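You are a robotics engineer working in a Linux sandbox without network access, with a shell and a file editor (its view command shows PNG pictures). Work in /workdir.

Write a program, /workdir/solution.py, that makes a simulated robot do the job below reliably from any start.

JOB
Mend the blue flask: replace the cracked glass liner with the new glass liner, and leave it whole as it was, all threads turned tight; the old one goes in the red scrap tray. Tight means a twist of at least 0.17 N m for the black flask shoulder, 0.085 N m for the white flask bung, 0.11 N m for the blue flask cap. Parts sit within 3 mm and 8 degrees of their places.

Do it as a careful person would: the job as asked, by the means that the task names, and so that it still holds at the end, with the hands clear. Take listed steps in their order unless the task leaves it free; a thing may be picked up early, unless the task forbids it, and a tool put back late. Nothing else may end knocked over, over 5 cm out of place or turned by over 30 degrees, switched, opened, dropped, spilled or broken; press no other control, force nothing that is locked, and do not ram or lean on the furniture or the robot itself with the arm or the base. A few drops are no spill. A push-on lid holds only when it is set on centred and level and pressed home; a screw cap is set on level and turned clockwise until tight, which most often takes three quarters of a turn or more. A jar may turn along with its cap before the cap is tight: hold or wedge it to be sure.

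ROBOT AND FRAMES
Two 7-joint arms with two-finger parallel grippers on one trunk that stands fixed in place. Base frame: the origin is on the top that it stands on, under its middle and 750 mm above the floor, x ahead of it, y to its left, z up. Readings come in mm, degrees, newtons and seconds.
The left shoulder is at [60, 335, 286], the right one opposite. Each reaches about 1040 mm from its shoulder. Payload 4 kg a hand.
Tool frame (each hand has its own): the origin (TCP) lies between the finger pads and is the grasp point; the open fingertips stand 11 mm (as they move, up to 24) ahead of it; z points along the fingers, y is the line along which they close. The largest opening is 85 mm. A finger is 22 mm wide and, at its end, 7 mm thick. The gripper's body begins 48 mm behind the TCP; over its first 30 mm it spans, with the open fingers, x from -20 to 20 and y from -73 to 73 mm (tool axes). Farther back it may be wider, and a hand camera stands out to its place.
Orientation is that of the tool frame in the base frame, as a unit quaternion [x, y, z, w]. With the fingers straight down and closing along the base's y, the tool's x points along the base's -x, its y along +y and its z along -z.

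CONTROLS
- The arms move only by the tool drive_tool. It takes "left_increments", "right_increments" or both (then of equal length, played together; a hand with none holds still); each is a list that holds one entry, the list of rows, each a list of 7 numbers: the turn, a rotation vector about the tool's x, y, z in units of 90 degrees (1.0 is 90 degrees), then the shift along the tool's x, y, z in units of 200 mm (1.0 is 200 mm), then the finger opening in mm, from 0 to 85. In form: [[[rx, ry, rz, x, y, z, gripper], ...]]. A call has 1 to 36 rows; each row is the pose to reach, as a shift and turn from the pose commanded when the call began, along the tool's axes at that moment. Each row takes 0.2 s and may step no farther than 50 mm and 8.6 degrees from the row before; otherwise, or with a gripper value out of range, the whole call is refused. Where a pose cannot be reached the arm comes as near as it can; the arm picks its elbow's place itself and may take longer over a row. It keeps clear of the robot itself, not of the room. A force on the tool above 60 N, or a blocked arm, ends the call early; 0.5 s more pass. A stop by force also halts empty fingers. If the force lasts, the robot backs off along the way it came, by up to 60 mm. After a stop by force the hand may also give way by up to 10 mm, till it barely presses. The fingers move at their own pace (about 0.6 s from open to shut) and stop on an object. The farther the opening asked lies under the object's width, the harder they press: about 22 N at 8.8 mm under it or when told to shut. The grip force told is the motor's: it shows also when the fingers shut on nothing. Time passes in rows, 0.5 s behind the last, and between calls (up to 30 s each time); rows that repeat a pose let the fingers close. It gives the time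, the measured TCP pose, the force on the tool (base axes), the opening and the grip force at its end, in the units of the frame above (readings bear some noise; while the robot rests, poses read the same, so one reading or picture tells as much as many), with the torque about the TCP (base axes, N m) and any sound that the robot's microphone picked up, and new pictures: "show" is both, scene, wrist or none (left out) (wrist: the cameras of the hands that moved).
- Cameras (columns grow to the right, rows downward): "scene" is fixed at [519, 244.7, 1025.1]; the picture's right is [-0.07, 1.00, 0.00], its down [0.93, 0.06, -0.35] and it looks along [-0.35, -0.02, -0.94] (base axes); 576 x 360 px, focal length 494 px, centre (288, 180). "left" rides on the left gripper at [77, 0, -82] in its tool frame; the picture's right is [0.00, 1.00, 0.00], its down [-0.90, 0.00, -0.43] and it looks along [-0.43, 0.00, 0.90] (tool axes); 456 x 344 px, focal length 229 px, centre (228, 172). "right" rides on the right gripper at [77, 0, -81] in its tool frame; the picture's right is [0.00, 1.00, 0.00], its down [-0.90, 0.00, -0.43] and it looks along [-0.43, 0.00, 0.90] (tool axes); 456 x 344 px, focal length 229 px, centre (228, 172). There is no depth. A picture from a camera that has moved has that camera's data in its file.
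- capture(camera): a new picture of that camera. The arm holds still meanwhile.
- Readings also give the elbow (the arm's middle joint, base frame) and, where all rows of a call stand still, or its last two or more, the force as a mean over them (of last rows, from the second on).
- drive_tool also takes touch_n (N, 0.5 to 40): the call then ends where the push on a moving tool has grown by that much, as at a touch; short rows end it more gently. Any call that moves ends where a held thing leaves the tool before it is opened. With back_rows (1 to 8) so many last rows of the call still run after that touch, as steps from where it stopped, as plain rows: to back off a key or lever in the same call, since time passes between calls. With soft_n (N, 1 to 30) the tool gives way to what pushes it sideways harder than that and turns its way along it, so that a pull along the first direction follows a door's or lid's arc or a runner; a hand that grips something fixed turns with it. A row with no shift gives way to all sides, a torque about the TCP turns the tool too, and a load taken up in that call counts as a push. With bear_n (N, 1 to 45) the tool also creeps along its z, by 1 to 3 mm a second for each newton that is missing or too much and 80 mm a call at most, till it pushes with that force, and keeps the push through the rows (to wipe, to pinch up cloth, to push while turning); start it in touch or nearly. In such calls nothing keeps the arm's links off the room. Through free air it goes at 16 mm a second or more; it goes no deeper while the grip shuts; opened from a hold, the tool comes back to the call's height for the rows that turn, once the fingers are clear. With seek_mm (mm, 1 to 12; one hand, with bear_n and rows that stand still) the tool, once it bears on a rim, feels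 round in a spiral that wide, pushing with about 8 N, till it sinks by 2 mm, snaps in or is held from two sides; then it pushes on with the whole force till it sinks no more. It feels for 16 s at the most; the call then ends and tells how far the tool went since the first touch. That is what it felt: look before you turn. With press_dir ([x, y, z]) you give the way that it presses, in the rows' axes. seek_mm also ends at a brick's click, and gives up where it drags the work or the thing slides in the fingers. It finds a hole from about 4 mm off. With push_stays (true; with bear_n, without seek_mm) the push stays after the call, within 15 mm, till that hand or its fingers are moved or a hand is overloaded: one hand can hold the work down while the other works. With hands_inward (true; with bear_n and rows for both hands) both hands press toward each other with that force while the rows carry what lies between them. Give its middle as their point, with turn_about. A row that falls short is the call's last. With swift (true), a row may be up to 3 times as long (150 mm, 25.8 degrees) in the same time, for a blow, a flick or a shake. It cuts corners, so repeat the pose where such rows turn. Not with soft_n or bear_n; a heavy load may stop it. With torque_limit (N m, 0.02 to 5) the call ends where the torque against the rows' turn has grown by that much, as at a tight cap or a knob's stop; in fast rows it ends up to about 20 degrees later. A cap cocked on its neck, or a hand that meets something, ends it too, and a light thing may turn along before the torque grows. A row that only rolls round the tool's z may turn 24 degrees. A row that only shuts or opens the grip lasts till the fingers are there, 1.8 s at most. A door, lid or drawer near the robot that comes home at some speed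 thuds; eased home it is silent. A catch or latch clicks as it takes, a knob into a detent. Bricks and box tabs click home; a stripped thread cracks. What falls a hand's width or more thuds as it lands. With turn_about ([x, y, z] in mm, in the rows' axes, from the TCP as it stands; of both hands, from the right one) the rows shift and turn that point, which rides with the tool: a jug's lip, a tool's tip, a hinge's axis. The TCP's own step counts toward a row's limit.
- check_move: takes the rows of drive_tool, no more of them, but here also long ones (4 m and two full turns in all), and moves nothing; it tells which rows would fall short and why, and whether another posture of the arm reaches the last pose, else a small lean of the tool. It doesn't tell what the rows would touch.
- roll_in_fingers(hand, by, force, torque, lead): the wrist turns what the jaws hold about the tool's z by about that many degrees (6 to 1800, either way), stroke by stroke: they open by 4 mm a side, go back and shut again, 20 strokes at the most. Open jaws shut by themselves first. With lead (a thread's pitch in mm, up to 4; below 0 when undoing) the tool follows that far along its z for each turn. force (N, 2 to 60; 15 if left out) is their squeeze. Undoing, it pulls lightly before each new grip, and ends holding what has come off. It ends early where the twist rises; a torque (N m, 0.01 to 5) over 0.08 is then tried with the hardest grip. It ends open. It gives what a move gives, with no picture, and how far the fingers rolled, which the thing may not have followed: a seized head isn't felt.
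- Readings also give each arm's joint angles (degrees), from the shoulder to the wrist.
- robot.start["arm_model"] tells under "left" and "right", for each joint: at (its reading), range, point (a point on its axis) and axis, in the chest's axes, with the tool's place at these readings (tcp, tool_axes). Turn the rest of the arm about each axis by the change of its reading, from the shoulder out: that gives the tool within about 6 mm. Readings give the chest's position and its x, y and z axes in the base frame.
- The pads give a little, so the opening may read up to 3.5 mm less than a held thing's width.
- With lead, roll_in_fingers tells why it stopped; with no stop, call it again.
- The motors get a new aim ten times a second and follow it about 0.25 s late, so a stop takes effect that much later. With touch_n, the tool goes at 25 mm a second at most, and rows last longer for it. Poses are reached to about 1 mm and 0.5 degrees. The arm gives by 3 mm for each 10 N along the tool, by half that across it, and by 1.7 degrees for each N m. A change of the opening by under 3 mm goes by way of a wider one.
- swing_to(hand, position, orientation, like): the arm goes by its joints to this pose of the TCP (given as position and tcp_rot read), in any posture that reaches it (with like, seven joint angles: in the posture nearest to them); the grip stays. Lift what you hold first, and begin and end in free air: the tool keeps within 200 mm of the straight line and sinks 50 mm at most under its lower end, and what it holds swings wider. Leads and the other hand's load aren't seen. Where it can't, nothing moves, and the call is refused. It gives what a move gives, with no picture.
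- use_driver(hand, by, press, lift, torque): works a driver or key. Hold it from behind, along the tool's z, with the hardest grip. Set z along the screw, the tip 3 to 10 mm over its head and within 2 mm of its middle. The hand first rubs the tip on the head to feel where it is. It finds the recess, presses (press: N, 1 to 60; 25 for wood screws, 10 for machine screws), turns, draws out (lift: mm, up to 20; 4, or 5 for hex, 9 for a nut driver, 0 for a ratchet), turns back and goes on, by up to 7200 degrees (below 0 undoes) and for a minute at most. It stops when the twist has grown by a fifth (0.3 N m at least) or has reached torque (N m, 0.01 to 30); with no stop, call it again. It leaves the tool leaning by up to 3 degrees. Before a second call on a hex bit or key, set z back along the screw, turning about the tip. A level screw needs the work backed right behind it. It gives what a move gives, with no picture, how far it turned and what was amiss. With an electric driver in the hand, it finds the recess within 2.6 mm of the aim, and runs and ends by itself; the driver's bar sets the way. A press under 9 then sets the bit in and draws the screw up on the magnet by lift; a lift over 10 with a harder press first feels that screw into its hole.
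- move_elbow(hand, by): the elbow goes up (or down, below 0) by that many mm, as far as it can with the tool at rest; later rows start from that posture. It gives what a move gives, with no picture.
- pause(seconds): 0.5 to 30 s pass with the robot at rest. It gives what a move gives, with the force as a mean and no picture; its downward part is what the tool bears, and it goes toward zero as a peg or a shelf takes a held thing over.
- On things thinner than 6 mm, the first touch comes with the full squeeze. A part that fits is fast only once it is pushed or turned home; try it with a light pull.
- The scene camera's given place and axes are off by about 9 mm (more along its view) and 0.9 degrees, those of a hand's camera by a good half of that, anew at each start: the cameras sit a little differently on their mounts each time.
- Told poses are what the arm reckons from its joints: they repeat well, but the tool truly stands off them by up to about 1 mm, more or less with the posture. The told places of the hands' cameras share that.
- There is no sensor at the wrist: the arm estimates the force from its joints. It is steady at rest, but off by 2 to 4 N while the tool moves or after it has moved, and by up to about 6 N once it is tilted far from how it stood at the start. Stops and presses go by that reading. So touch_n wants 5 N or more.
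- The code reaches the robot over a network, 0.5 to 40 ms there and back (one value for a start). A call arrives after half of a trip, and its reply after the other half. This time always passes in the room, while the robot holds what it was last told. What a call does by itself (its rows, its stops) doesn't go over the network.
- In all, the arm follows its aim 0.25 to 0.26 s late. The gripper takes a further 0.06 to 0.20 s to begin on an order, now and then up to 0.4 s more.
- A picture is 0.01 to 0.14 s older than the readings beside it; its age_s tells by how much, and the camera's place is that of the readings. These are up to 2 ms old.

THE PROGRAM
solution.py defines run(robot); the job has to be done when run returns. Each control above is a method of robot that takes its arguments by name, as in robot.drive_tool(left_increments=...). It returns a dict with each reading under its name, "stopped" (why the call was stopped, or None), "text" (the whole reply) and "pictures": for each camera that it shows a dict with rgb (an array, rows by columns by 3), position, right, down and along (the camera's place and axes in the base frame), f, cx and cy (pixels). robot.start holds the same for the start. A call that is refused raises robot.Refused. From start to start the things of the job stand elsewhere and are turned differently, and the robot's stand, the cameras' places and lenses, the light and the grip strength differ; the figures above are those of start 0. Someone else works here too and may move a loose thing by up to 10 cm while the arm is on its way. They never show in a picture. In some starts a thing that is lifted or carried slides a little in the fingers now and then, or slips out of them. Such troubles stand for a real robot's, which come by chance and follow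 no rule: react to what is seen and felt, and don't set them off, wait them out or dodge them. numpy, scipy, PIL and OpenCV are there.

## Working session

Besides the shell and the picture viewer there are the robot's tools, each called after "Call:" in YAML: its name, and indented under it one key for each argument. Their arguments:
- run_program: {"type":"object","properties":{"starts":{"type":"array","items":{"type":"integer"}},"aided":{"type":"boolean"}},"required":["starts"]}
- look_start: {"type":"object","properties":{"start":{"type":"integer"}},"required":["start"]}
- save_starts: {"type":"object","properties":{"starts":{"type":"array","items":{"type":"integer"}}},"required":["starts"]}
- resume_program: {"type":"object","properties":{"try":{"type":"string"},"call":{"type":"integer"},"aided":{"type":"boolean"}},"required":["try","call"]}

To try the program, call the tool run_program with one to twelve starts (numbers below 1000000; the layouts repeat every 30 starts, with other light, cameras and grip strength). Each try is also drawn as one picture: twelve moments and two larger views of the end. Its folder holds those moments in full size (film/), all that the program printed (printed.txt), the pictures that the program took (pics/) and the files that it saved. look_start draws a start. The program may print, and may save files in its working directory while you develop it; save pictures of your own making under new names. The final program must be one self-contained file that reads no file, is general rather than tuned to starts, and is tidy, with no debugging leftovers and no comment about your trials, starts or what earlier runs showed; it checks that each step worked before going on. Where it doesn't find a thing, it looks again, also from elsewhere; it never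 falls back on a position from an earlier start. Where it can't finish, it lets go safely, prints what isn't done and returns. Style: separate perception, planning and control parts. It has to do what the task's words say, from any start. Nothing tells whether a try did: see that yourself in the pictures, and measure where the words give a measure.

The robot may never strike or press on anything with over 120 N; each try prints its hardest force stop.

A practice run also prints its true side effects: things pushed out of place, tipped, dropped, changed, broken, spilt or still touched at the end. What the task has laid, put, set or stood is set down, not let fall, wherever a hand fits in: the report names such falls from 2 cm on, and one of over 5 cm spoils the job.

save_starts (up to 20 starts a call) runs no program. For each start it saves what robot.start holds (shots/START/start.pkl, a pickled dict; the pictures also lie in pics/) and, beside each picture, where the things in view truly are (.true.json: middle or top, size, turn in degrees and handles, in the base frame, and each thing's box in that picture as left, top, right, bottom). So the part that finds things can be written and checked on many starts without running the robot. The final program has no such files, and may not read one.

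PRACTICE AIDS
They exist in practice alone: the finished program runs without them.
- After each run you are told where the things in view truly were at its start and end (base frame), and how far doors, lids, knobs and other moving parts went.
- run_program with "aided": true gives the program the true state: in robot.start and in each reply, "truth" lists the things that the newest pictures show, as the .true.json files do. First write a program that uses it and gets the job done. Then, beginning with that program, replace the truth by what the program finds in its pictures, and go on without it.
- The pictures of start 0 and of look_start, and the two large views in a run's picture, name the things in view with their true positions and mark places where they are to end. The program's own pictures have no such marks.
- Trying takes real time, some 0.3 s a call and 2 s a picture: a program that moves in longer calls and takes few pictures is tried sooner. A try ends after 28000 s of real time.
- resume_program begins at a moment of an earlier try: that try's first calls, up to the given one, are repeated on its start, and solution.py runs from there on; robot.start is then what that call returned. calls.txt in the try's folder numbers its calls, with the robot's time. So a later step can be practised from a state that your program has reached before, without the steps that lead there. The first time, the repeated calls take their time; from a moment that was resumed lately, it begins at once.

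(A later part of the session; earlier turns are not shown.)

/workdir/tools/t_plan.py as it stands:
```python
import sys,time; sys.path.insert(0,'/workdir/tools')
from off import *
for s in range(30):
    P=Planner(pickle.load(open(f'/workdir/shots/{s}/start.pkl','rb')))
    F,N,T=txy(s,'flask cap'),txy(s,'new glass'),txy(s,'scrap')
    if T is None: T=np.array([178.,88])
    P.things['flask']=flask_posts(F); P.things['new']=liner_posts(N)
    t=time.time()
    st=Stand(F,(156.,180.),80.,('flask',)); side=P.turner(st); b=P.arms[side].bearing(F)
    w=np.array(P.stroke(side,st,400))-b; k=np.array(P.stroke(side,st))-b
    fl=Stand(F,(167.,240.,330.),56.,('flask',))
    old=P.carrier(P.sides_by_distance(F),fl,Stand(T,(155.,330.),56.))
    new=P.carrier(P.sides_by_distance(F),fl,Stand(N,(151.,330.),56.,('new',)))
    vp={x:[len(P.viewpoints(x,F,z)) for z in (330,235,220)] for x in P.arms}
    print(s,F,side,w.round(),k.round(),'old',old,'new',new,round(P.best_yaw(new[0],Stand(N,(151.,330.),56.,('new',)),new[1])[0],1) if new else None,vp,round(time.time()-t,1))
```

View /workdir/view/a.png

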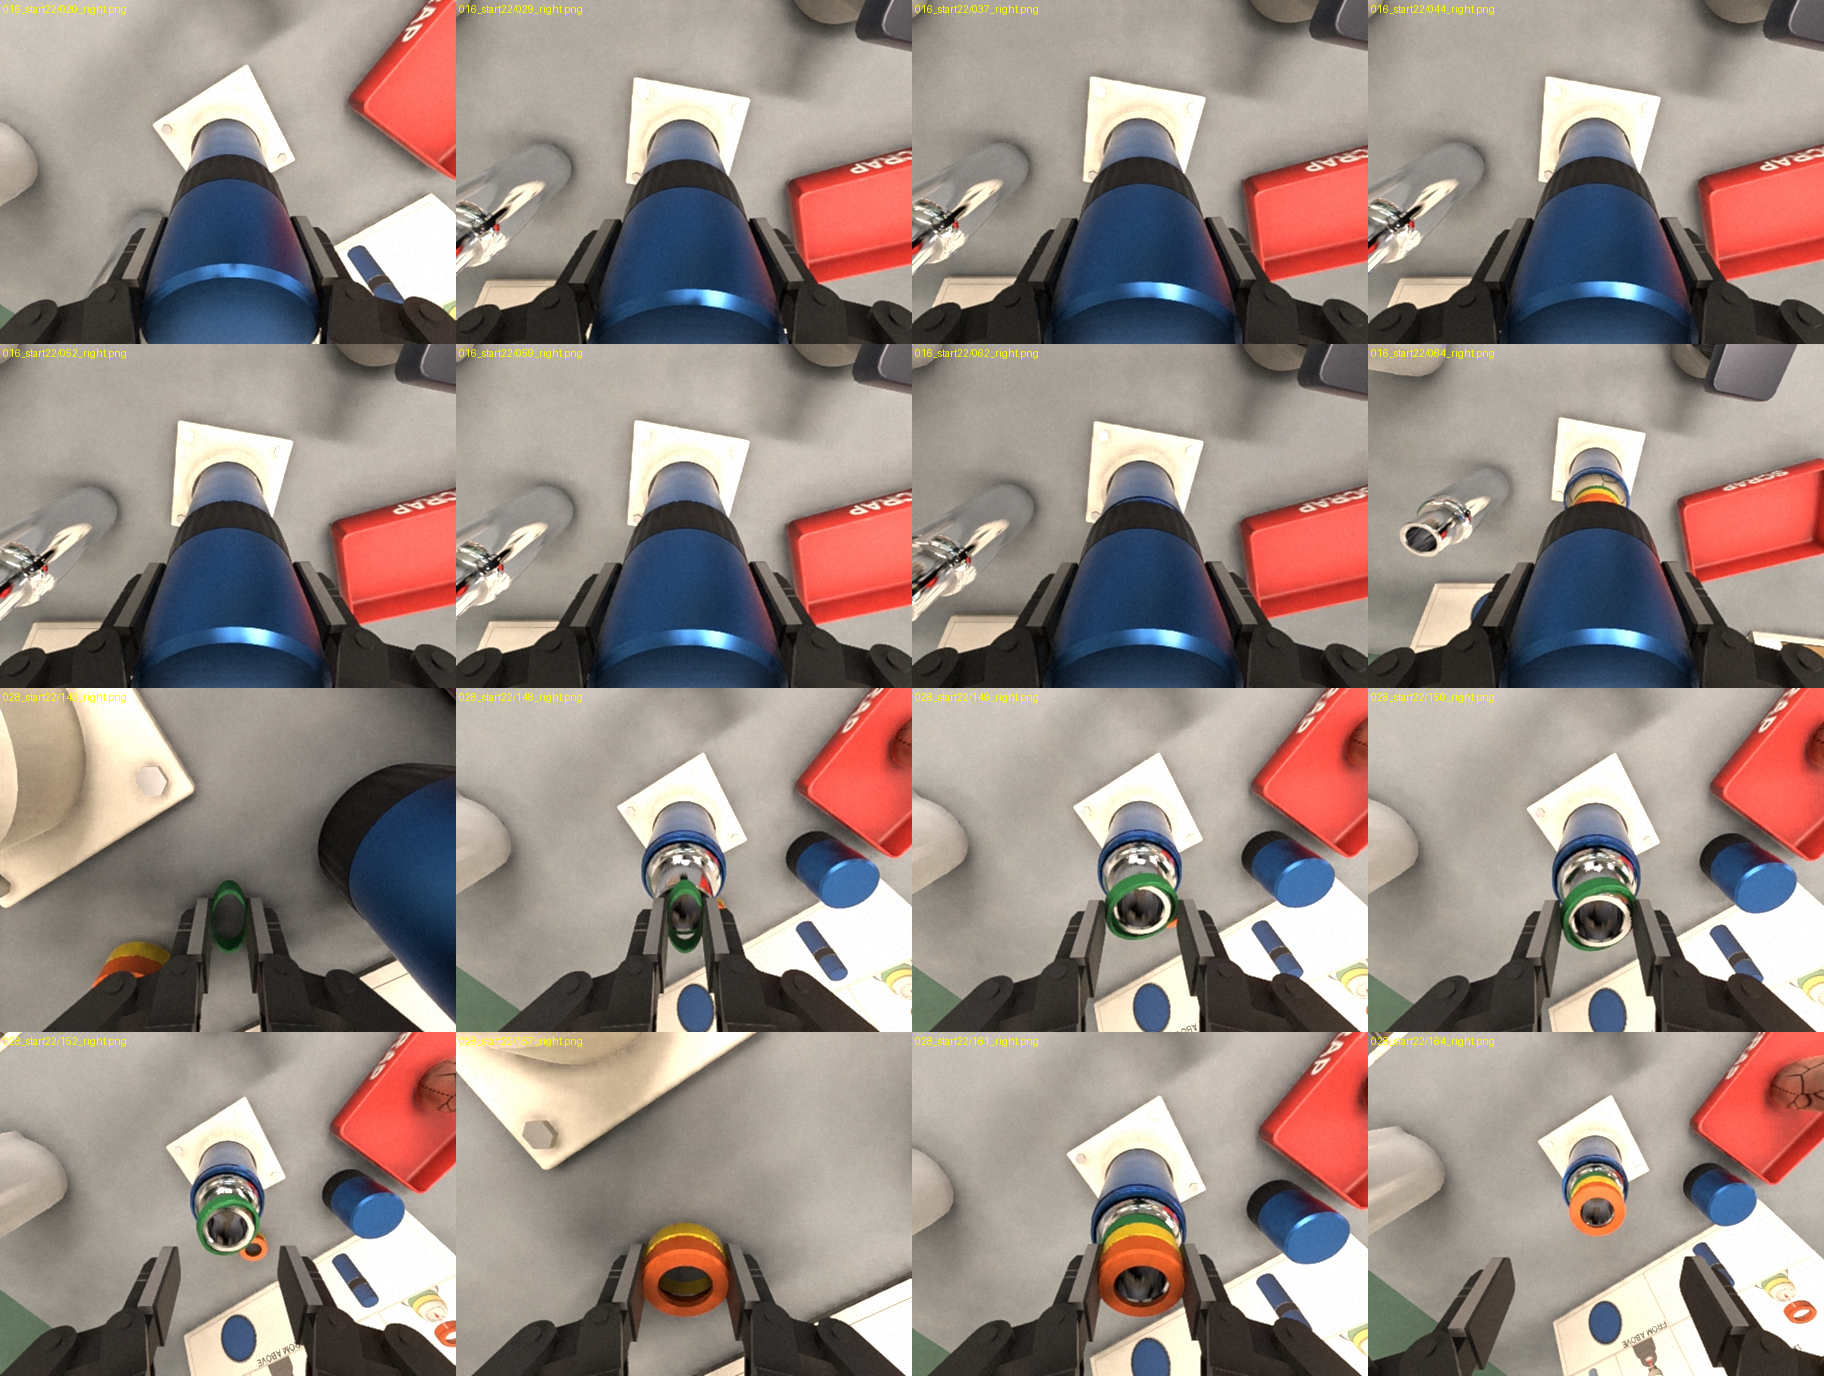

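```bash
cd /workdir && cat tools/e1.py tools/e2.py | head -80; cut -c1-210 runs/016_start22/printed.txt | head -90
```

```text
def run(robot):
    print(robot.start.keys())
    a = Arm(robot, 'right')
    a.move([330,-230,400], down(0,0))
    a.move([360,-115,300], down(0,25))
    r = robot.capture(camera='right'); print(r.keys()); print(r['text']); print(r.get('truth'))
    a.move([400,-215,260], down(0,20)); a.snap()
    a.move([400,-115,260], down(0,20)); a.snap()
    a.move([400,-15,260], down(0,20)); a.snap()
    a.move([360,-15,200], down(0,20)); a.snap()
    a.move([360,-115,200], down(0,20)); a.snap()
    a.move([360,-215,200], down(0,20)); a.snap()
    a.move([300,-215,330], down(0,0))
    a.move([175,-100,300], down(0,0)); a.snap()
    a.move([175,-100,240], down(0,0)); a.snap()
def run(robot):
    a = Arm(robot, 'right')
    a.move([300,-215,330], down(0,0))
    a.move([175,-100,260], down(-60,0))
    a.move([175,-100,185], down(-60,0), step=25)
    a.move([175,-100,185], down(-60,0), step=25)
    for g in (85, 76, 70):
        a.setgrip(g)
        a.move([175,-100,140], down(-60,0), step=3, touch_n=6)
        a.move([175,-100,185], down(-60,0), step=25)
    a.move([175,-100,176], down(-60,0), step=25)
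    a.setgrip(0)
    a.pause(); a.pause(); a.pause(3)
    for k in range(3):
        a.turn(-10, step=3); a.pause()
    for k in range(3):
        a.turn(10, step=3); a.pause()
    a.snap()
{'stopped': None, 'text': 'every row is in reach', 'every row is in reach': '', 'pictures': {}}
{'stopped': None, 'text': 'every row is in reach', 'every row is in reach': '', 'pictures': {}}
{'stopped': None, 'text': 'every row is in reach', 'every row is in reach': '', 'pictures': {}}
[8.2] grip right p=[174.9, -100.1, 169.3] yaw=-90.2 F=[-0.2, 0.4, 0.4] T=[0.0, -0.03, 0.32] w=60.0 g=23.3 q7=31.6 
[10.0] bear 40 right p=[175.9, -98.6, 164.8] yaw=-90.2 F=[-3.8, -5.6, 41.2] T=[0.08, 0.1, 0.27] w=60.0 g=23.6 q7=33.4 
       cap:[176, -99, 171] y-90 t0  shoulder:[176, -99, 146] y-90 t0  case:[176, -99, 69] y-90 t0
[11.5] turn -15 {'bear_n': 40} right p=[176.3, -98.4, 164.9] yaw=-75.4 F=[-3.2, -5.2, 41.6] T=[-0.26, 0.43, -0.09] w=60.0 g=23.8 q7=47.6 
       cap:[176, -99, 171] y-75 t0  shoulder:[176, -99, 146] y-75 t0  case:[176, -99, 69] y-88 t0
[13.0] turn -15 {'bear_n': 40} right p=[175.9, -98.3, 165.0] yaw=-60.3 F=[-3.1, -4.7, 37.4] T=[-0.33, 0.02, 0.01] w=60.0 g=24.1 q7=62.0 
       cap:[176, -99, 171] y-60 t0  shoulder:[176, -99, 146] y-60 t0  case:[176, -99, 69] y-87 t0
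[14.6] turn -15 {'bear_n': 40} right p=[176.1, -98.5, 165.1] yaw=-45.1 F=[-4.3, -4.5, 40.3] T=[-0.27, 0.05, 0.26] w=60.0 g=24.1 q7=76.9 
       cap:[176, -99, 171] y-45 t0  shoulder:[176, -99, 146] y-45 t0  case:[176, -99, 69] y-87 t0
[16.2] turn -15 {'bear_n': 40} right p=[175.8, -98.5, 165.3] yaw=-30.3 F=[-2.1, -4.6, 40.1] T=[-0.46, 0.29, 0.01] w=60.0 g=23.5 q7=91.1 
       cap:[176, -99, 172] y-30 t0  shoulder:[176, -99, 147] y-30 t0  case:[176, -99, 69] y-87 t0
[19.4] grip right p=[175.3, -99.9, 166.1] yaw=-30.0 F=[-0.6, 1.0, -0.1] T=[-0.29, -0.12, -0.03] w=78.0 g=0.1 q7=90.4 
[21.1] turn 79.98217264668263 {} right p=[173.9, -102.0, 154.7] yaw=-110.2 F=[0.4, -0.4, -0.5] T=[0.01, 0.08, 0.12] w=78.0 g=0.2 q7=31.6 
[23.4] grip right p=[175.3, -99.5, 158.5] yaw=-110.0 F=[0.0, 0.5, 0.3] T=[-0.03, -0.05, 0.08] w=65.5 g=22.1 q7=30.4 
[27.1] turn -120 {'bear_n': 7} right p=[175.3, -99.3, 159.3] yaw=10.1 F=[-1.3, -1.7, 9.1] T=[-0.04, -0.24, 0.0] w=65.5 g=22.6 q7=135.9 
       cap:[176, -99, 173] y90 t0  shoulder:[176, -99, 148] y90 t0  case:[176, -99, 69] y-83 t0
[28.6] grip right p=[175.1, -99.5, 159.4] yaw=10.1 F=[-1.9, -0.1, -0.5] T=[-0.06, -0.28, -0.12] w=78.9 g=0.1 q7=135.8 
[30.7] turn 120.0983429837193 {} right p=[175.1, -99.5, 156.9] yaw=-110.2 F=[-0.7, 1.0, -1.3] T=[-0.16, -0.07, -0.01] w=78.9 g=0.0 q7=56.3 
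[32.8] grip right p=[175.3, -99.9, 160.5] yaw=-110.0 F=[0.5, -0.5, 1.9] T=[0.05, 0.05, 0.18] w=63.7 g=22.8 q7=56.0 
[36.5] turn -120 {'bear_n': 7} right p=[175.6, -99.5, 161.5] yaw=10.2 F=[-1.7, 0.5, 5.7] T=[-0.16, -0.16, -0.03] w=63.7 g=22.4 q7=140.2 
       cap:[175, -100, 174] y-150 t0  shoulder:[175, -100, 149] y-150 t0  case:[175, -99, 69] y-82 t0
[37.8] grip right p=[175.5, -99.6, 161.6] yaw=10.2 F=[-1.7, -0.5, -0.2] T=[-0.16, -0.3, 0.21] w=78.9 g=0.2 q7=139.9 
[39.8] turn 120.21259622423109 {} right p=[175.0, -99.9, 159.1] yaw=-110.1 F=[-0.3, -0.4, -0.8] T=[-0.02, 0.06, 0.19] w=78.9 g=0.1 q7=59.4 
[41.9] grip right p=[175.2, -99.8, 161.4] yaw=-110.0 F=[-0.6, -1.0, -0.5] T=[0.11, -0.07, 0.21] w=63.9 g=22.9 q7=59.5 
[45.6] turn -120 {'bear_n': 7} right p=[175.7, -99.1, 162.5] yaw=10.1 F=[-0.1, -1.0, 6.5] T=[0.14, -0.01, 0.24] w=63.7 g=22.7 q7=141.1 
       cap:[175, -99, 175] y-30 t0  shoulder:[175, -99, 150] y-30 t0  case:[175, -99, 69] y-82 t0
[46.9] grip right p=[175.7, -99.1, 162.6] yaw=10.1 F=[-0.6, -1.3, 0.1] T=[0.08, 0.05, 0.22] w=78.0 g=0.1 q7=141.2 
[49.0] turn 120.0982927411493 {} right p=[174.8, -100.0, 160.4] yaw=-110.0 F=[-1.0, -0.4, -0.8] T=[0.06, -0.17, 0.23] w=78.0 g=0.0 q7=58.5 
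[51.1] grip right p=[175.3, -100.1, 162.0] yaw=-109.8 F=[-0.9, -1.1, -0.2] T=[-0.02, -0.07, 0.23] w=64.9 g=22.8 q7=58.2 
[54.7] turn -120 {'bear_n': 7} right p=[176.0, -99.1, 162.9] yaw=9.8 F=[0.0, -1.3, 8.7] T=[0.06, -0.1, 0.19] w=64.9 g=22.2 q7=140.5 
       cap:[175, -99, 176] y89 t0  shoulder:[175, -99, 151] y89 t0  case:[175, -99, 69] y-79 t0
[56.1] grip right p=[175.8, -99.3, 162.9] yaw=9.8 F=[0.1, 0.3, 0.1] T=[-0.12, -0.06, 0.0] w=78.4 g=0.1 q7=140.4 
[58.1] turn 119.75564870064966 {} right p=[175.1, -100.5, 160.6] yaw=-110.0 F=[0.1, -0.9, -1.2] T=[0.14, 0.09, 0.23] w=78.4 g=0.2 q7=62.2 
[60.2] grip right p=[174.7, -100.1, 162.5] yaw=-109.7 F=[-0.4, -0.4, 0.3] T=[0.02, 0.05, 0.23] w=65.1 g=22.3 q7=61.9 
[63.8] turn -120 {'bear_n': 7} right p=[175.7, -99.6, 162.6] yaw=9.9 F=[-1.0, -0.3, 5.3] T=[0.05, -0.31, 0.23] w=64.9 g=21.9 q7=141.6 
       cap:[175, -99, 176] y-151 t0  shoulder:[175, -99, 151] y-151 t0  case:[175, -99, 69] y-79 t0
       cap:[174, -101, 186] y-151 t0  shoulder:[174, -100, 161] y-151 t0  case:[175, -99, 69] y-79 t0
       new glass liner [223.0, -239.0, 75.0] [53.0, 53.0, 150.0] -40.0 0 [0.0, 150.0]
       green buffer ring [175.0, -100.0, 143.0] [40.0, 40.0, 9.0] -79.0 0 [139.0, 148.0]
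       yellow centring ring [175.0, -100.0, 153.0] [40.0, 40.0, 10.0] -79.0 0 [148.0, 158.0]
       orange lip seal [175.0, -100.0, 164.0] [40.0, 40.0, 11.0] -79.0 0 [158.0, 169.0]
       black flask shoulder [175.0, -100.0, 228.0] [64.0, 64.0, 52.0] -151.0 0 [201.0, 254.0]
       blue flask cap [175.0, -100.0, 253.0] [60.0, 60.0, 48.0] -151.0 0 [229.0, 277.0]
       cracked glass liner [175.0, -100.0, 91.0] [53.0, 53.0, 150.0] -79.0 0 [16.0, 166.0]
       scrap tray [215.0, 142.0, 4.0] [194.0, 134.0] -63.0
       blue flask case [175.0, -99.0, 69.0] [60.0, 60.0, 122.0] -79.0 0 [8.0, 130.0]
       red scrap tray [215.0, 142.0, 18.0] [200.0, 140.0, 35.0] -63.0 0 [0.0, 35.0]
```

```bash
cd /workdir && cut -c1-220 runs/029_start22/printed.txt | head -70; cut -c1-220 runs/028_start22/printed.txt | head -60
```

```text
       cap:[176, -99, 203] y-163 t0  shoulder:[176, -99, 178] y-165 t0  case:[175, -100, 69] y-79 t0
[194.0] move right p=[175.0, -100.4, 173.2] yaw=-10.2 F=[-1.1, -1.0, 2.3] T=[-0.04, -0.23, 0.18] w=59.6 g=23.6 q7=110.4  STOP=stopped in row 9 (right hand): the force on the tool changed by as much as was asked; the 
[194.0] touch right p=[175.0, -100.4, 173.2] yaw=-10.2 F=[-1.1, -1.0, 2.3] T=[-0.04, -0.23, 0.18] w=59.6 g=23.6 q7=110.4  STOP=stopped in row 9 (right hand): the force on the tool changed by as much as was asked; the 
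       cap:[176, -100, 176] y-164 t0  shoulder:[176, -100, 151] y-165 t0  case:[175, -101, 69] y-79 t0
[198.4] turn 150 {'bear_n': 8, 'torque_limit': 0.28} right p=[175.5, -98.7, 171.8] yaw=-159.9 F=[0.5, -0.2, 7.0] T=[-0.25, 0.0, 0.05] w=59.6 g=23.5 q7=-38.8 
       cap:[175, -99, 175] y47 t0  shoulder:[175, -99, 150] y46 t0  case:[176, -99, 69] y-85 t0
[202.6] turn -149.8510190281292 {} right p=[175.5, -100.1, 169.3] yaw=-9.8 F=[0.9, -0.1, 0.3] T=[-0.15, 0.11, 0.1] w=75.9 g=0.1 q7=85.5 
[210.1] turn 150 {'bear_n': 8, 'torque_limit': 0.28} right p=[175.5, -99.0, 170.8] yaw=-160.0 F=[0.6, -1.4, 8.1] T=[-0.09, 0.07, 0.21] w=59.1 g=24.1 q7=-50.3 
       cap:[175, -99, 173] y-103 t0  shoulder:[175, -100, 149] y-104 t0  case:[175, -100, 69] y-87 t0
[213.9] turn -149.96385698563626 {} right p=[174.4, -99.5, 168.1] yaw=-10.2 F=[0.1, -0.1, -0.2] T=[-0.14, 0.18, 0.14] w=75.9 g=0.1 q7=50.9 
[217.3] bear 40 right p=[174.8, -98.6, 167.1] yaw=-10.0 F=[-1.8, -5.5, 35.6] T=[-0.2, -0.14, 0.25] w=60.0 g=24.2 q7=50.8 
[221.7] turn 150 {'bear_n': 40, 'torque_limit': 0.28} right p=[174.9, -97.6, 165.9] yaw=-160.2 F=[-1.7, -7.1, 39.6] T=[-0.04, -0.08, 0.03] w=60.0 g=23.7 q7=-57.6 
       cap:[175, -98, 172] y107 t0  shoulder:[175, -98, 147] y106 t0  case:[175, -98, 69] y-88 t0
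[226.0] turn -150.18791338262434 {} right p=[175.5, -99.3, 153.1] yaw=-9.6 F=[-0.2, 1.5, 0.2] T=[-0.21, -0.05, -0.08] w=75.9 g=0.4 q7=47.2 
[229.4] bear 40 right p=[174.3, -98.5, 166.4] yaw=-10.3 F=[-0.3, -2.2, 34.4] T=[-0.33, -0.13, 0.2] w=59.1 g=23.6 q7=48.0 
[233.0] turn 150 {'bear_n': 40, 'torque_limit': 0.28} right p=[175.7, -97.5, 165.9] yaw=-114.7 F=[-0.9, -2.1, 4.8] T=[0.0, -0.05, 0.14] w=59.1 g=23.1 q7=-21.0  STOP=stopped in row 8 (right hand): the torque grew by the a
       cap:[176, -98, 171] y7 t0  shoulder:[176, -98, 146] y6 t0  case:[176, -99, 69] y-88 t0
[236.4] turn -104.74988081153471 {} right p=[175.5, -97.3, 165.1] yaw=-9.3 F=[-0.5, 0.1, 0.4] T=[-0.09, 0.1, -0.02] w=76.4 g=0.0 q7=50.0 
[239.8] bear 40 right p=[174.7, -98.1, 164.3] yaw=-10.6 F=[-0.9, -4.0, 32.3] T=[-0.2, -0.22, 0.38] w=59.6 g=23.8 q7=48.9 
[240.7] turn 150 {'bear_n': 40, 'torque_limit': 0.28} right p=[173.7, -98.1, 164.4] yaw=-15.6 F=[0.3, -0.9, 2.3] T=[-0.01, -0.02, 0.16] w=59.6 g=23.4 q7=45.7  STOP=stopped in row 2 (right hand): the torque grew by the am
       cap:[175, -98, 171] y2 t0  shoulder:[175, -98, 146] y1 t0  case:[175, -99, 69] y-92 t0
[242.7] turn -5.628187407913467 {} right p=[173.6, -98.3, 164.5] yaw=-9.8 F=[-0.7, 0.2, -0.4] T=[-0.23, -0.18, 0.1] w=76.4 g=0.0 q7=49.8 
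[246.1] bear 40 right p=[174.3, -98.9, 165.2] yaw=-10.3 F=[-0.6, -5.0, 37.0] T=[-0.53, 0.13, 0.27] w=58.9 g=23.3 q7=50.1 
[249.1] SHORT right p=[175.6, -100.3, 228.3] yaw=-9.8 F=[0.7, 1.2, -1.0] T=[-0.28, 0.03, 0.2] w=80.5 g=0.1 q7=56.8 
short
    p=[174.9 -99.7 177.9] w=39.6 g=10.9 F=[0.3, 0.0, -2.2]  
    p=[175.  -99.7 191.7] w=35.2 g=0.7 F=[0.4, 1.1, -1.7] stopped in row 2 (right hand): the held thing left the tool; 
   shut p=[175.4 -99.2 192.5] w=18.4 g=23.8 F=[-1.1, 0.1, 3.4]  
   shut p=[175.3 -99.2 192.4] w=18.4 g=24.0 F=[-0.8, 0.1, 7.3]  green:[176, -100, 170] y-78 t0  liner:[223, -239, 75] y-40 t0  liner:[175, -99, 91] y-79 t0
   up p=[ 174.4 -101.   212.2] w=18.4 g=23.7 F=[-0.6, -0.8, -0.6]  green:[175, -101, 190] y-78 t0  liner:[223, -239, 75] y-40 t0  liner:[175, -99, 91] y-79 t0
   touch p=[290.4 -64.8  26.5] w=17.9 g=23.7 F=[0.0, -0.5, -0.4] stopped in row 7 (right hand): the force on the tool changed green:[291, -65, 5] y-77 t0  liner:[223, -239, 75] y-40 t0  liner:[175, -99, 91] y-79 t0
   open p=[290.4 -64.8  26.4] w=46.5 g=0.0 F=[-0.1, 0.1, -0.7]  green:[291, -65, 5] y-77 t0  liner:[223, -239, 75] y-40 t0  liner:[175, -99, 91] y-79 t0
   liner p=[175.6 -99.9 166.9] w=33.1 g=24.0 F=[-0.2, 0.8, -0.7]  
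   lift p=[ 174.4 -100.1  305.6] w=33.1 g=23.0 F=[-1.2, -0.4, -2.0]  green:[291, -65, 5] y-77 t0  liner:[223, -239, 75] y-40 t0  liner:[174, -100, 230] y-78 t0
   touch p=[215.6 141.7 155. ] w=33.1 g=23.7 F=[-0.3, -1.0, 0.5] stopped in row 7 (right hand): the force on the tool changed green:[291, -65, 5] y-77 t0  liner:[223, -239, 75] y-40 t0  liner:[216, 142, 79] y-78 t0
   open p=[215.  142.4 154.9] w=60.7 g=0.1 F=[-0.6, -0.9, 0.2]  
   up p=[214.5 141.3 260. ] w=60.7 g=0.1 F=[0.2, 0.2, 0.0]  green:[291, -65, 5] y-77 t0  liner:[223, -239, 75] y-40 t0  liner:[217, 142, 79] y-78 t0
   new p=[ 223.2 -238.9  150.2] w=33.6 g=23.7 F=[-0.5, -0.4, -1.4]  green:[291, -65, 5] y-77 t0  liner:[223, -239, 75] y-40 t0  liner:[217, 142, 79] y-78 t0
   lift p=[ 222.4 -238.6  305.4] w=33.6 g=23.3 F=[-0.2, -0.8, -2.4]  green:[291, -65, 5] y-77 t0  liner:[223, -239, 230] y-40 t0  liner:[217, 142, 79] y-78 t0
   enter p=[175.4 -99.7 269.7] w=33.6 g=23.6 F=[0.7, 0.6, -1.6]  case:[175, -100, 69] y-78 t0  new:[175, -100, 194] y-40 t0
   down p=[175.1 -99.  245.8] w=33.6 g=23.4 F=[-1.4, -1.2, -0.4] stopped in row 7 (right hand): the force on the tool changed case:[175, -99, 69] y-78 t1  new:[174, -99, 171] y-40 t1
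   open p=[175.7 -99.5 245.7] w=49.9 g=0.1 F=[-1.0, -0.4, -0.2]  
   up p=[ 174.6 -100.   215.3] w=49.9 g=0.1 F=[0.1, -1.1, -1.2]  case:[175, -100, 69] y-78 t0  new:[175, -100, 91] y-41 t0
   at green p=[290.1 -64.8  25.9] w=49.9 g=0.1 F=[0.4, -1.2, -0.3]  
   shut p=[290.3 -65.   24.8] w=17.9 g=23.8 F=[-1.3, -1.0, 0.0]  green:[291, -66, 5] y-76 t0  liner:[175, -100, 91] y-41 t0  liner:[217, 142, 79] y-78 t0
   over p=[175.1 -99.5 190.9] w=17.9 g=24.0 F=[0.3, 0.1, 0.6]  green:[176, -100, 171] y-76 t0  liner:[175, -100, 91] y-41 t0  liner:[217, 142, 79] y-78 t0
   open p=[175.  -99.3 192. ] w=37.3 g=0.1 F=[-0.6, 0.1, -0.1]  green:[176, -100, 163] y-73 t17  liner:[175, -100, 91] y-41 t0  liner:[217, 142, 79] y-78 t0
   down p=[175.  -98.9 183.5] w=37.3 g=0.0 F=[-0.7, -1.3, -1.3] stopped in row 5 (right hand): the force on the tool changed green:[176, -98, 161] y-71 t18  liner:[175, -100, 92] y-42 t1  liner:[217, 142, 79] y-78 t0
   open p=[ 175.  -100.2  183.5] w=50.4 g=0.0 F=[0.1, -1.4, -0.3]  
   up p=[174.8 -99.4 215.1] w=50.4 g=0.1 F=[-0.7, 0.3, 0.9]  green:[175, -100, 161] y-71 t17  liner:[175, -100, 91] y-42 t0  liner:[217, 142, 79] y-78 t0
    p=[ 299.7 -129.5   25.2] w=50.4 g=0.1 F=[-1.2, -1.2, 0.3]  
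   yellow p=[ 299.9 -130.    24.8] w=39.1 g=23.3 F=[-2.7, 0.6, 3.5]  green:[175, -100, 161] y-71 t17  yellow:[300, -130, 5] y-77 t0  orange:[301, -130, 16] y-75 t0
   on p=[174.9 -98.9 171.8] w=39.1 g=23.6 F=[0.0, -0.1, -0.6] stopped in row 12 (right hand): the force on the tool change green:[174, -101, 143] y-72 t0  yellow:[175, -99, 153] y-76 t0  orange:[175, -99, 164] y-75 t0
   open p=[ 175.1 -100.7  171.7] w=50.4 g=0.1 F=[-0.1, 0.1, -0.9]  
   up p=[175.4 -99.6 240.8] w=80.5 g=0.0 F=[-0.4, 1.6, 0.4]  green:[174, -101, 143] y-72 t0  yellow:[175, -99, 153] y-76 t0  orange:[175, -99, 164] y-75 t0
```

```bash
cd /workdir && python tools/t_plan.py; cat tools/s2.py; cat tools/t_mouth.py
```

```text
0 [175. 350.] right [-295. -205.] [-295. -205.] old ('left', 24.0) new ('left', 24.0) 45.9 {'left': [3, 3, 3], 'right': [3, 3, 3]} 0.5
1 [125.  50.] left [-305.  -55.] [-240. -120.] old ('left', 8.0) new ('left', 0.0) 34.6 {'left': [3, 3, 3], 'right': [3, 3, 3]} 0.4
2 [ 175. -100.] right [-305.  -55.] [-240. -120.] old ('right', 0.0) new ('right', 0.0) 46.1 {'left': [3, 3, 3], 'right': [3, 3, 3]} 0.5
3 [ 175. -200.] left [-305.  -55.] [-240. -120.] old ('left', 0.0) new ('right', 8.0) 80.5 {'left': [3, 3, 3], 'right': [3, 3, 3]} 0.5
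4 [175. 350.] right [-295. -205.] [-295. -205.] old ('left', 24.0) new ('left', 24.0) 41.5 {'left': [3, 3, 3], 'right': [3, 3, 3]} 0.5
5 [ 175. -200.] left [-305.  -55.] [-240. -120.] old ('left', 0.0) new ('right', 8.0) 80.7 {'left': [3, 3, 3], 'right': [3, 3, 3]} 0.4
6 [125.  50.] left [-305.  -55.] [-240. -120.] old ('left', 8.0) new ('left', 8.0) 17.7 {'left': [3, 3, 3], 'right': [3, 3, 3]} 0.5
7 [ 175. -100.] left [-305.  -55.] [-240. -120.] old ('right', 0.0) new ('right', 0.0) 72.4 {'left': [3, 3, 3], 'right': [3, 3, 3]} 0.4
8 [175. 650.] left [-305.  -55.] [-240. -120.] old ('left', 0.0) new ('left', 0.0) 34.8 {'left': [3, 3, 3], 'right': [0, 0, 0]} 1.9
9 [175. -50.] right [-305.  -55.] [-240. -120.] old ('right', 8.0) new ('right', 0.0) 33.3 {'left': [3, 3, 3], 'right': [3, 3, 3]} 0.4
10 [ 175. -100.] right [-305.  -55.] [-240. -120.] old ('right', 0.0) new ('right', 0.0) 34.1 {'left': [3, 3, 3], 'right': [3, 3, 3]} 0.4
11 [ 175. -100.] right [-305.  -55.] [-240. -120.] old ('right', 0.0) new ('right', 0.0) 34.9 {'left': [3, 3, 3], 'right': [3, 3, 3]} 0.3
12 [175.  50.] left [-305.  -55.] [-240. -120.] old ('right', 0.0) new ('left', 0.0) 66.6 {'left': [3, 3, 3], 'right': [3, 3, 3]} 0.2
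13 [175. -50.] left [-305.  -55.] [-240. -120.] old ('right', 0.0) new ('right', 0.0) 33.9 {'left': [3, 3, 3], 'right': [3, 3, 3]} 0.2
14 [ 175. -100.] left [-305.  -55.] [-240. -120.] old ('right', 0.0) new ('left', 8.0) 17.4 {'left': [3, 3, 3], 'right': [3, 3, 3]} 0.2
15 [ 175. -100.] right [-305.  -55.] [-240. -120.] old ('right', 0.0) new ('right', 0.0) 26.9 {'left': [3, 3, 3], 'right': [3, 3, 3]} 0.2
16 [ 175. -200.] left [-305.  -55.] [-240. -120.] old ('left', 0.0) new ('right', 24.0) 25.6 {'left': [3, 3, 3], 'right': [3, 3, 3]} 0.2
17 [175. 350.] right [-295. -205.] [-295. -205.] old ('left', 24.0) new ('left', 24.0) 40.6 {'left': [3, 3, 3], 'right': [3, 3, 3]} 0.3
18 [175. 650.] left [-305.  -55.] [-240. -120.] old ('left', 8.0) new ('left', 0.0) 32.2 {'left': [3, 3, 3], 'right': [0, 0, 0]} 1.1
19 [ 175. -200.] left [-305.  -55.] [-240. -120.] old ('left', 0.0) new ('left', 0.0) 25.0 {'left': [3, 3, 3], 'right': [3, 3, 3]} 0.3
20 [ 175. -300.] left [-135.  -55.] [-135.  -55.] old ('left', 8.0) new ('right', 24.0) 45.0 {'left': [3, 3, 3], 'right': [3, 3, 3]} 0.2
21 [ 175. -200.] left [-305.  -55.] [-240. -120.] old ('left', 0.0) new ('right', 8.0) 75.5 {'left': [3, 3, 3], 'right': [3, 3, 3]} 0.2
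22 [ 175. -100.] right [-305.  -55.] [-240. -120.] old ('right', 0.0) new ('left', 0.0) 38.5 {'left': [3, 3, 3], 'right': [3, 3, 3]} 0.2
23 [ 175. -200.] left [-305.  -55.] [-240. -120.] old ('left', 0.0) new ('right', 8.0) 52.8 {'left': [3, 3, 3], 'right': [3, 3, 3]} 0.2
24 [175. 350.] right [-295. -205.] [-295. -205.] old ('left', 24.0) new ('left', 24.0) 40.7 {'left': [3, 3, 3], 'right': [3, 3, 3]} 0.3
25 [ 175. -200.] left [-305.  -55.] [-240. -120.] old ('left', 0.0) new ('right', 8.0) 26.9 {'left': [3, 3, 3], 'right': [3, 3, 3]} 0.2
26 [175. 650.] left [-305.  -55.] [-240. -120.] old ('left', 8.0) new ('left', 0.0) 28.1 {'left': [3, 3, 3], 'right': [0, 0, 0]} 1.1
27 [ 175. -100.] right [-305.  -55.] [-240. -120.] old ('right', 0.0) new ('right', 0.0) 58.1 {'left': [3, 3, 3], 'right': [3, 3, 3]} 0.2
28 [175.   0.] left [-305.  -55.] [-240. -120.] old ('right', 0.0) new ('left', 0.0) 76.7 {'left': [3, 3, 3], 'right': [3, 3, 3]} 0.3
29 [175.   0.] left [-305.  -55.] [-240. -120.] old ('right', 0.0) new ('left', 8.0) 34.7 {'left': [3, 3, 3], 'right': [3, 3, 3]} 0.2
import re
def run(robot):
    link = Link(robot); planner = Planner(robot.start)
    hands = {s: Hand(link, planner, s) for s in planner.arms}
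    xy = np.array([t for t in robot.start['truth'] if 'cap' in t['name']][0]['centre'][:2])
    near, far = sorted(hands.values(), key=lambda h: distance(h.arm.foot, xy))
    near.rest(); far.rest(); o = near.arm.outward
    b = far.arm.bearing(xy); mid = -180 - 80*o
    far.travel(Pose(at(xy + [70, -130*o], 240), b+mid), 300)
    link.call('move_elbow', hand=far.side, by=200.); far.aim = far.point, far.axes
    for az, r in ((35,320),(45,265),(30,280),(55,240)):
        d = az*near.arm.outward
        near.travel(Pose(at(near.arm.foot + r*heading(d), 450), d-180), 400, tolerance=4)
        link.call('move_elbow', hand=near.side, by=200.); near.aim = near.point, near.axes
        print('PARK', az, r)
        for z, op in ((165,76),(195,40),(230,60)):
            far.opening = op; out = []
            for sg in (1,-1):
                rels = [mid+sg*10*k for k in range(10)]
                t = robot.check_move(**{far.side+'_increments': [far.rows([(at(xy,z), far.arm.eased(at(xy,z), attitude(b+rel))) for rel in rels])]})['text']
                m = re.search(r'short: row ([\d, ]+)', t)
                out.append([rels[int(k)-1] for k in re.findall(r'\d+', m.group(1))] if m else t[:20])
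                if m and z == 230: print('      ', t[:150])
            print('   ', z, op, 'bad:', out)
        far.opening = 85
import sys,time; sys.path.insert(0,'/workdir/tools')
from off import *
np.set_printoptions(suppress=True,linewidth=200)
ims=[]
for run in sorted(glob.glob('/workdir/runs/030_*')):
    s=int(run.split('start')[1]); F=txy(s,'flask cap'); N=txy(s,'new glass')
    for side in ('left','right'):
        lens=Lens(); vs=[load(f,lens) for f in sorted(glob.glob(f'{run}/pics/*_{side}.png')) if '000_' not in f]
        if not vs: continue
        xy,sh=fit_outline(vs,CAP,F,True)
        P=grid(F,(250,400),1.0); t=time.time()
        M=[mouth_likeness(v,P,150.) for v in vs]
        near=np.linalg.norm(P-N,axis=-1)<6
        print(s,side,'true',[round(float(m[near].max()),2) for m in M],'false',[round(float(m[~near].max()),2) for m in M], [ (peak(P,m*near)[0]-N).tolist() for m in M], round(time.time()-t,1))
        S=sum(ndimage.maximum_filter(np.clip(m-0.2,0,1),3) for m in M)
        print('     sum true',S[near].max().round(2),'false',S[~near].max().round(2), peak(P,S*~near)[0])
        for v in vs:
            c=v.project(at(N,150))
            if np.isfinite(c).all() and 0<c[0]<456 and 0<c[1]<344:
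                pts=np.vstack([v.project(raised(N+xy-F+r*np.array([heading(a) for a in range(0,360,30)]),150)) for r in (13,16.7)])
                c=(c*5).astype(int); ims.append(overlay(v,pts,5).crop((c[0]-150,c[1]-150,c[0]+150,c[1]+150)))
montage(ims[:30],6,'/workdir/view/a.png')
```

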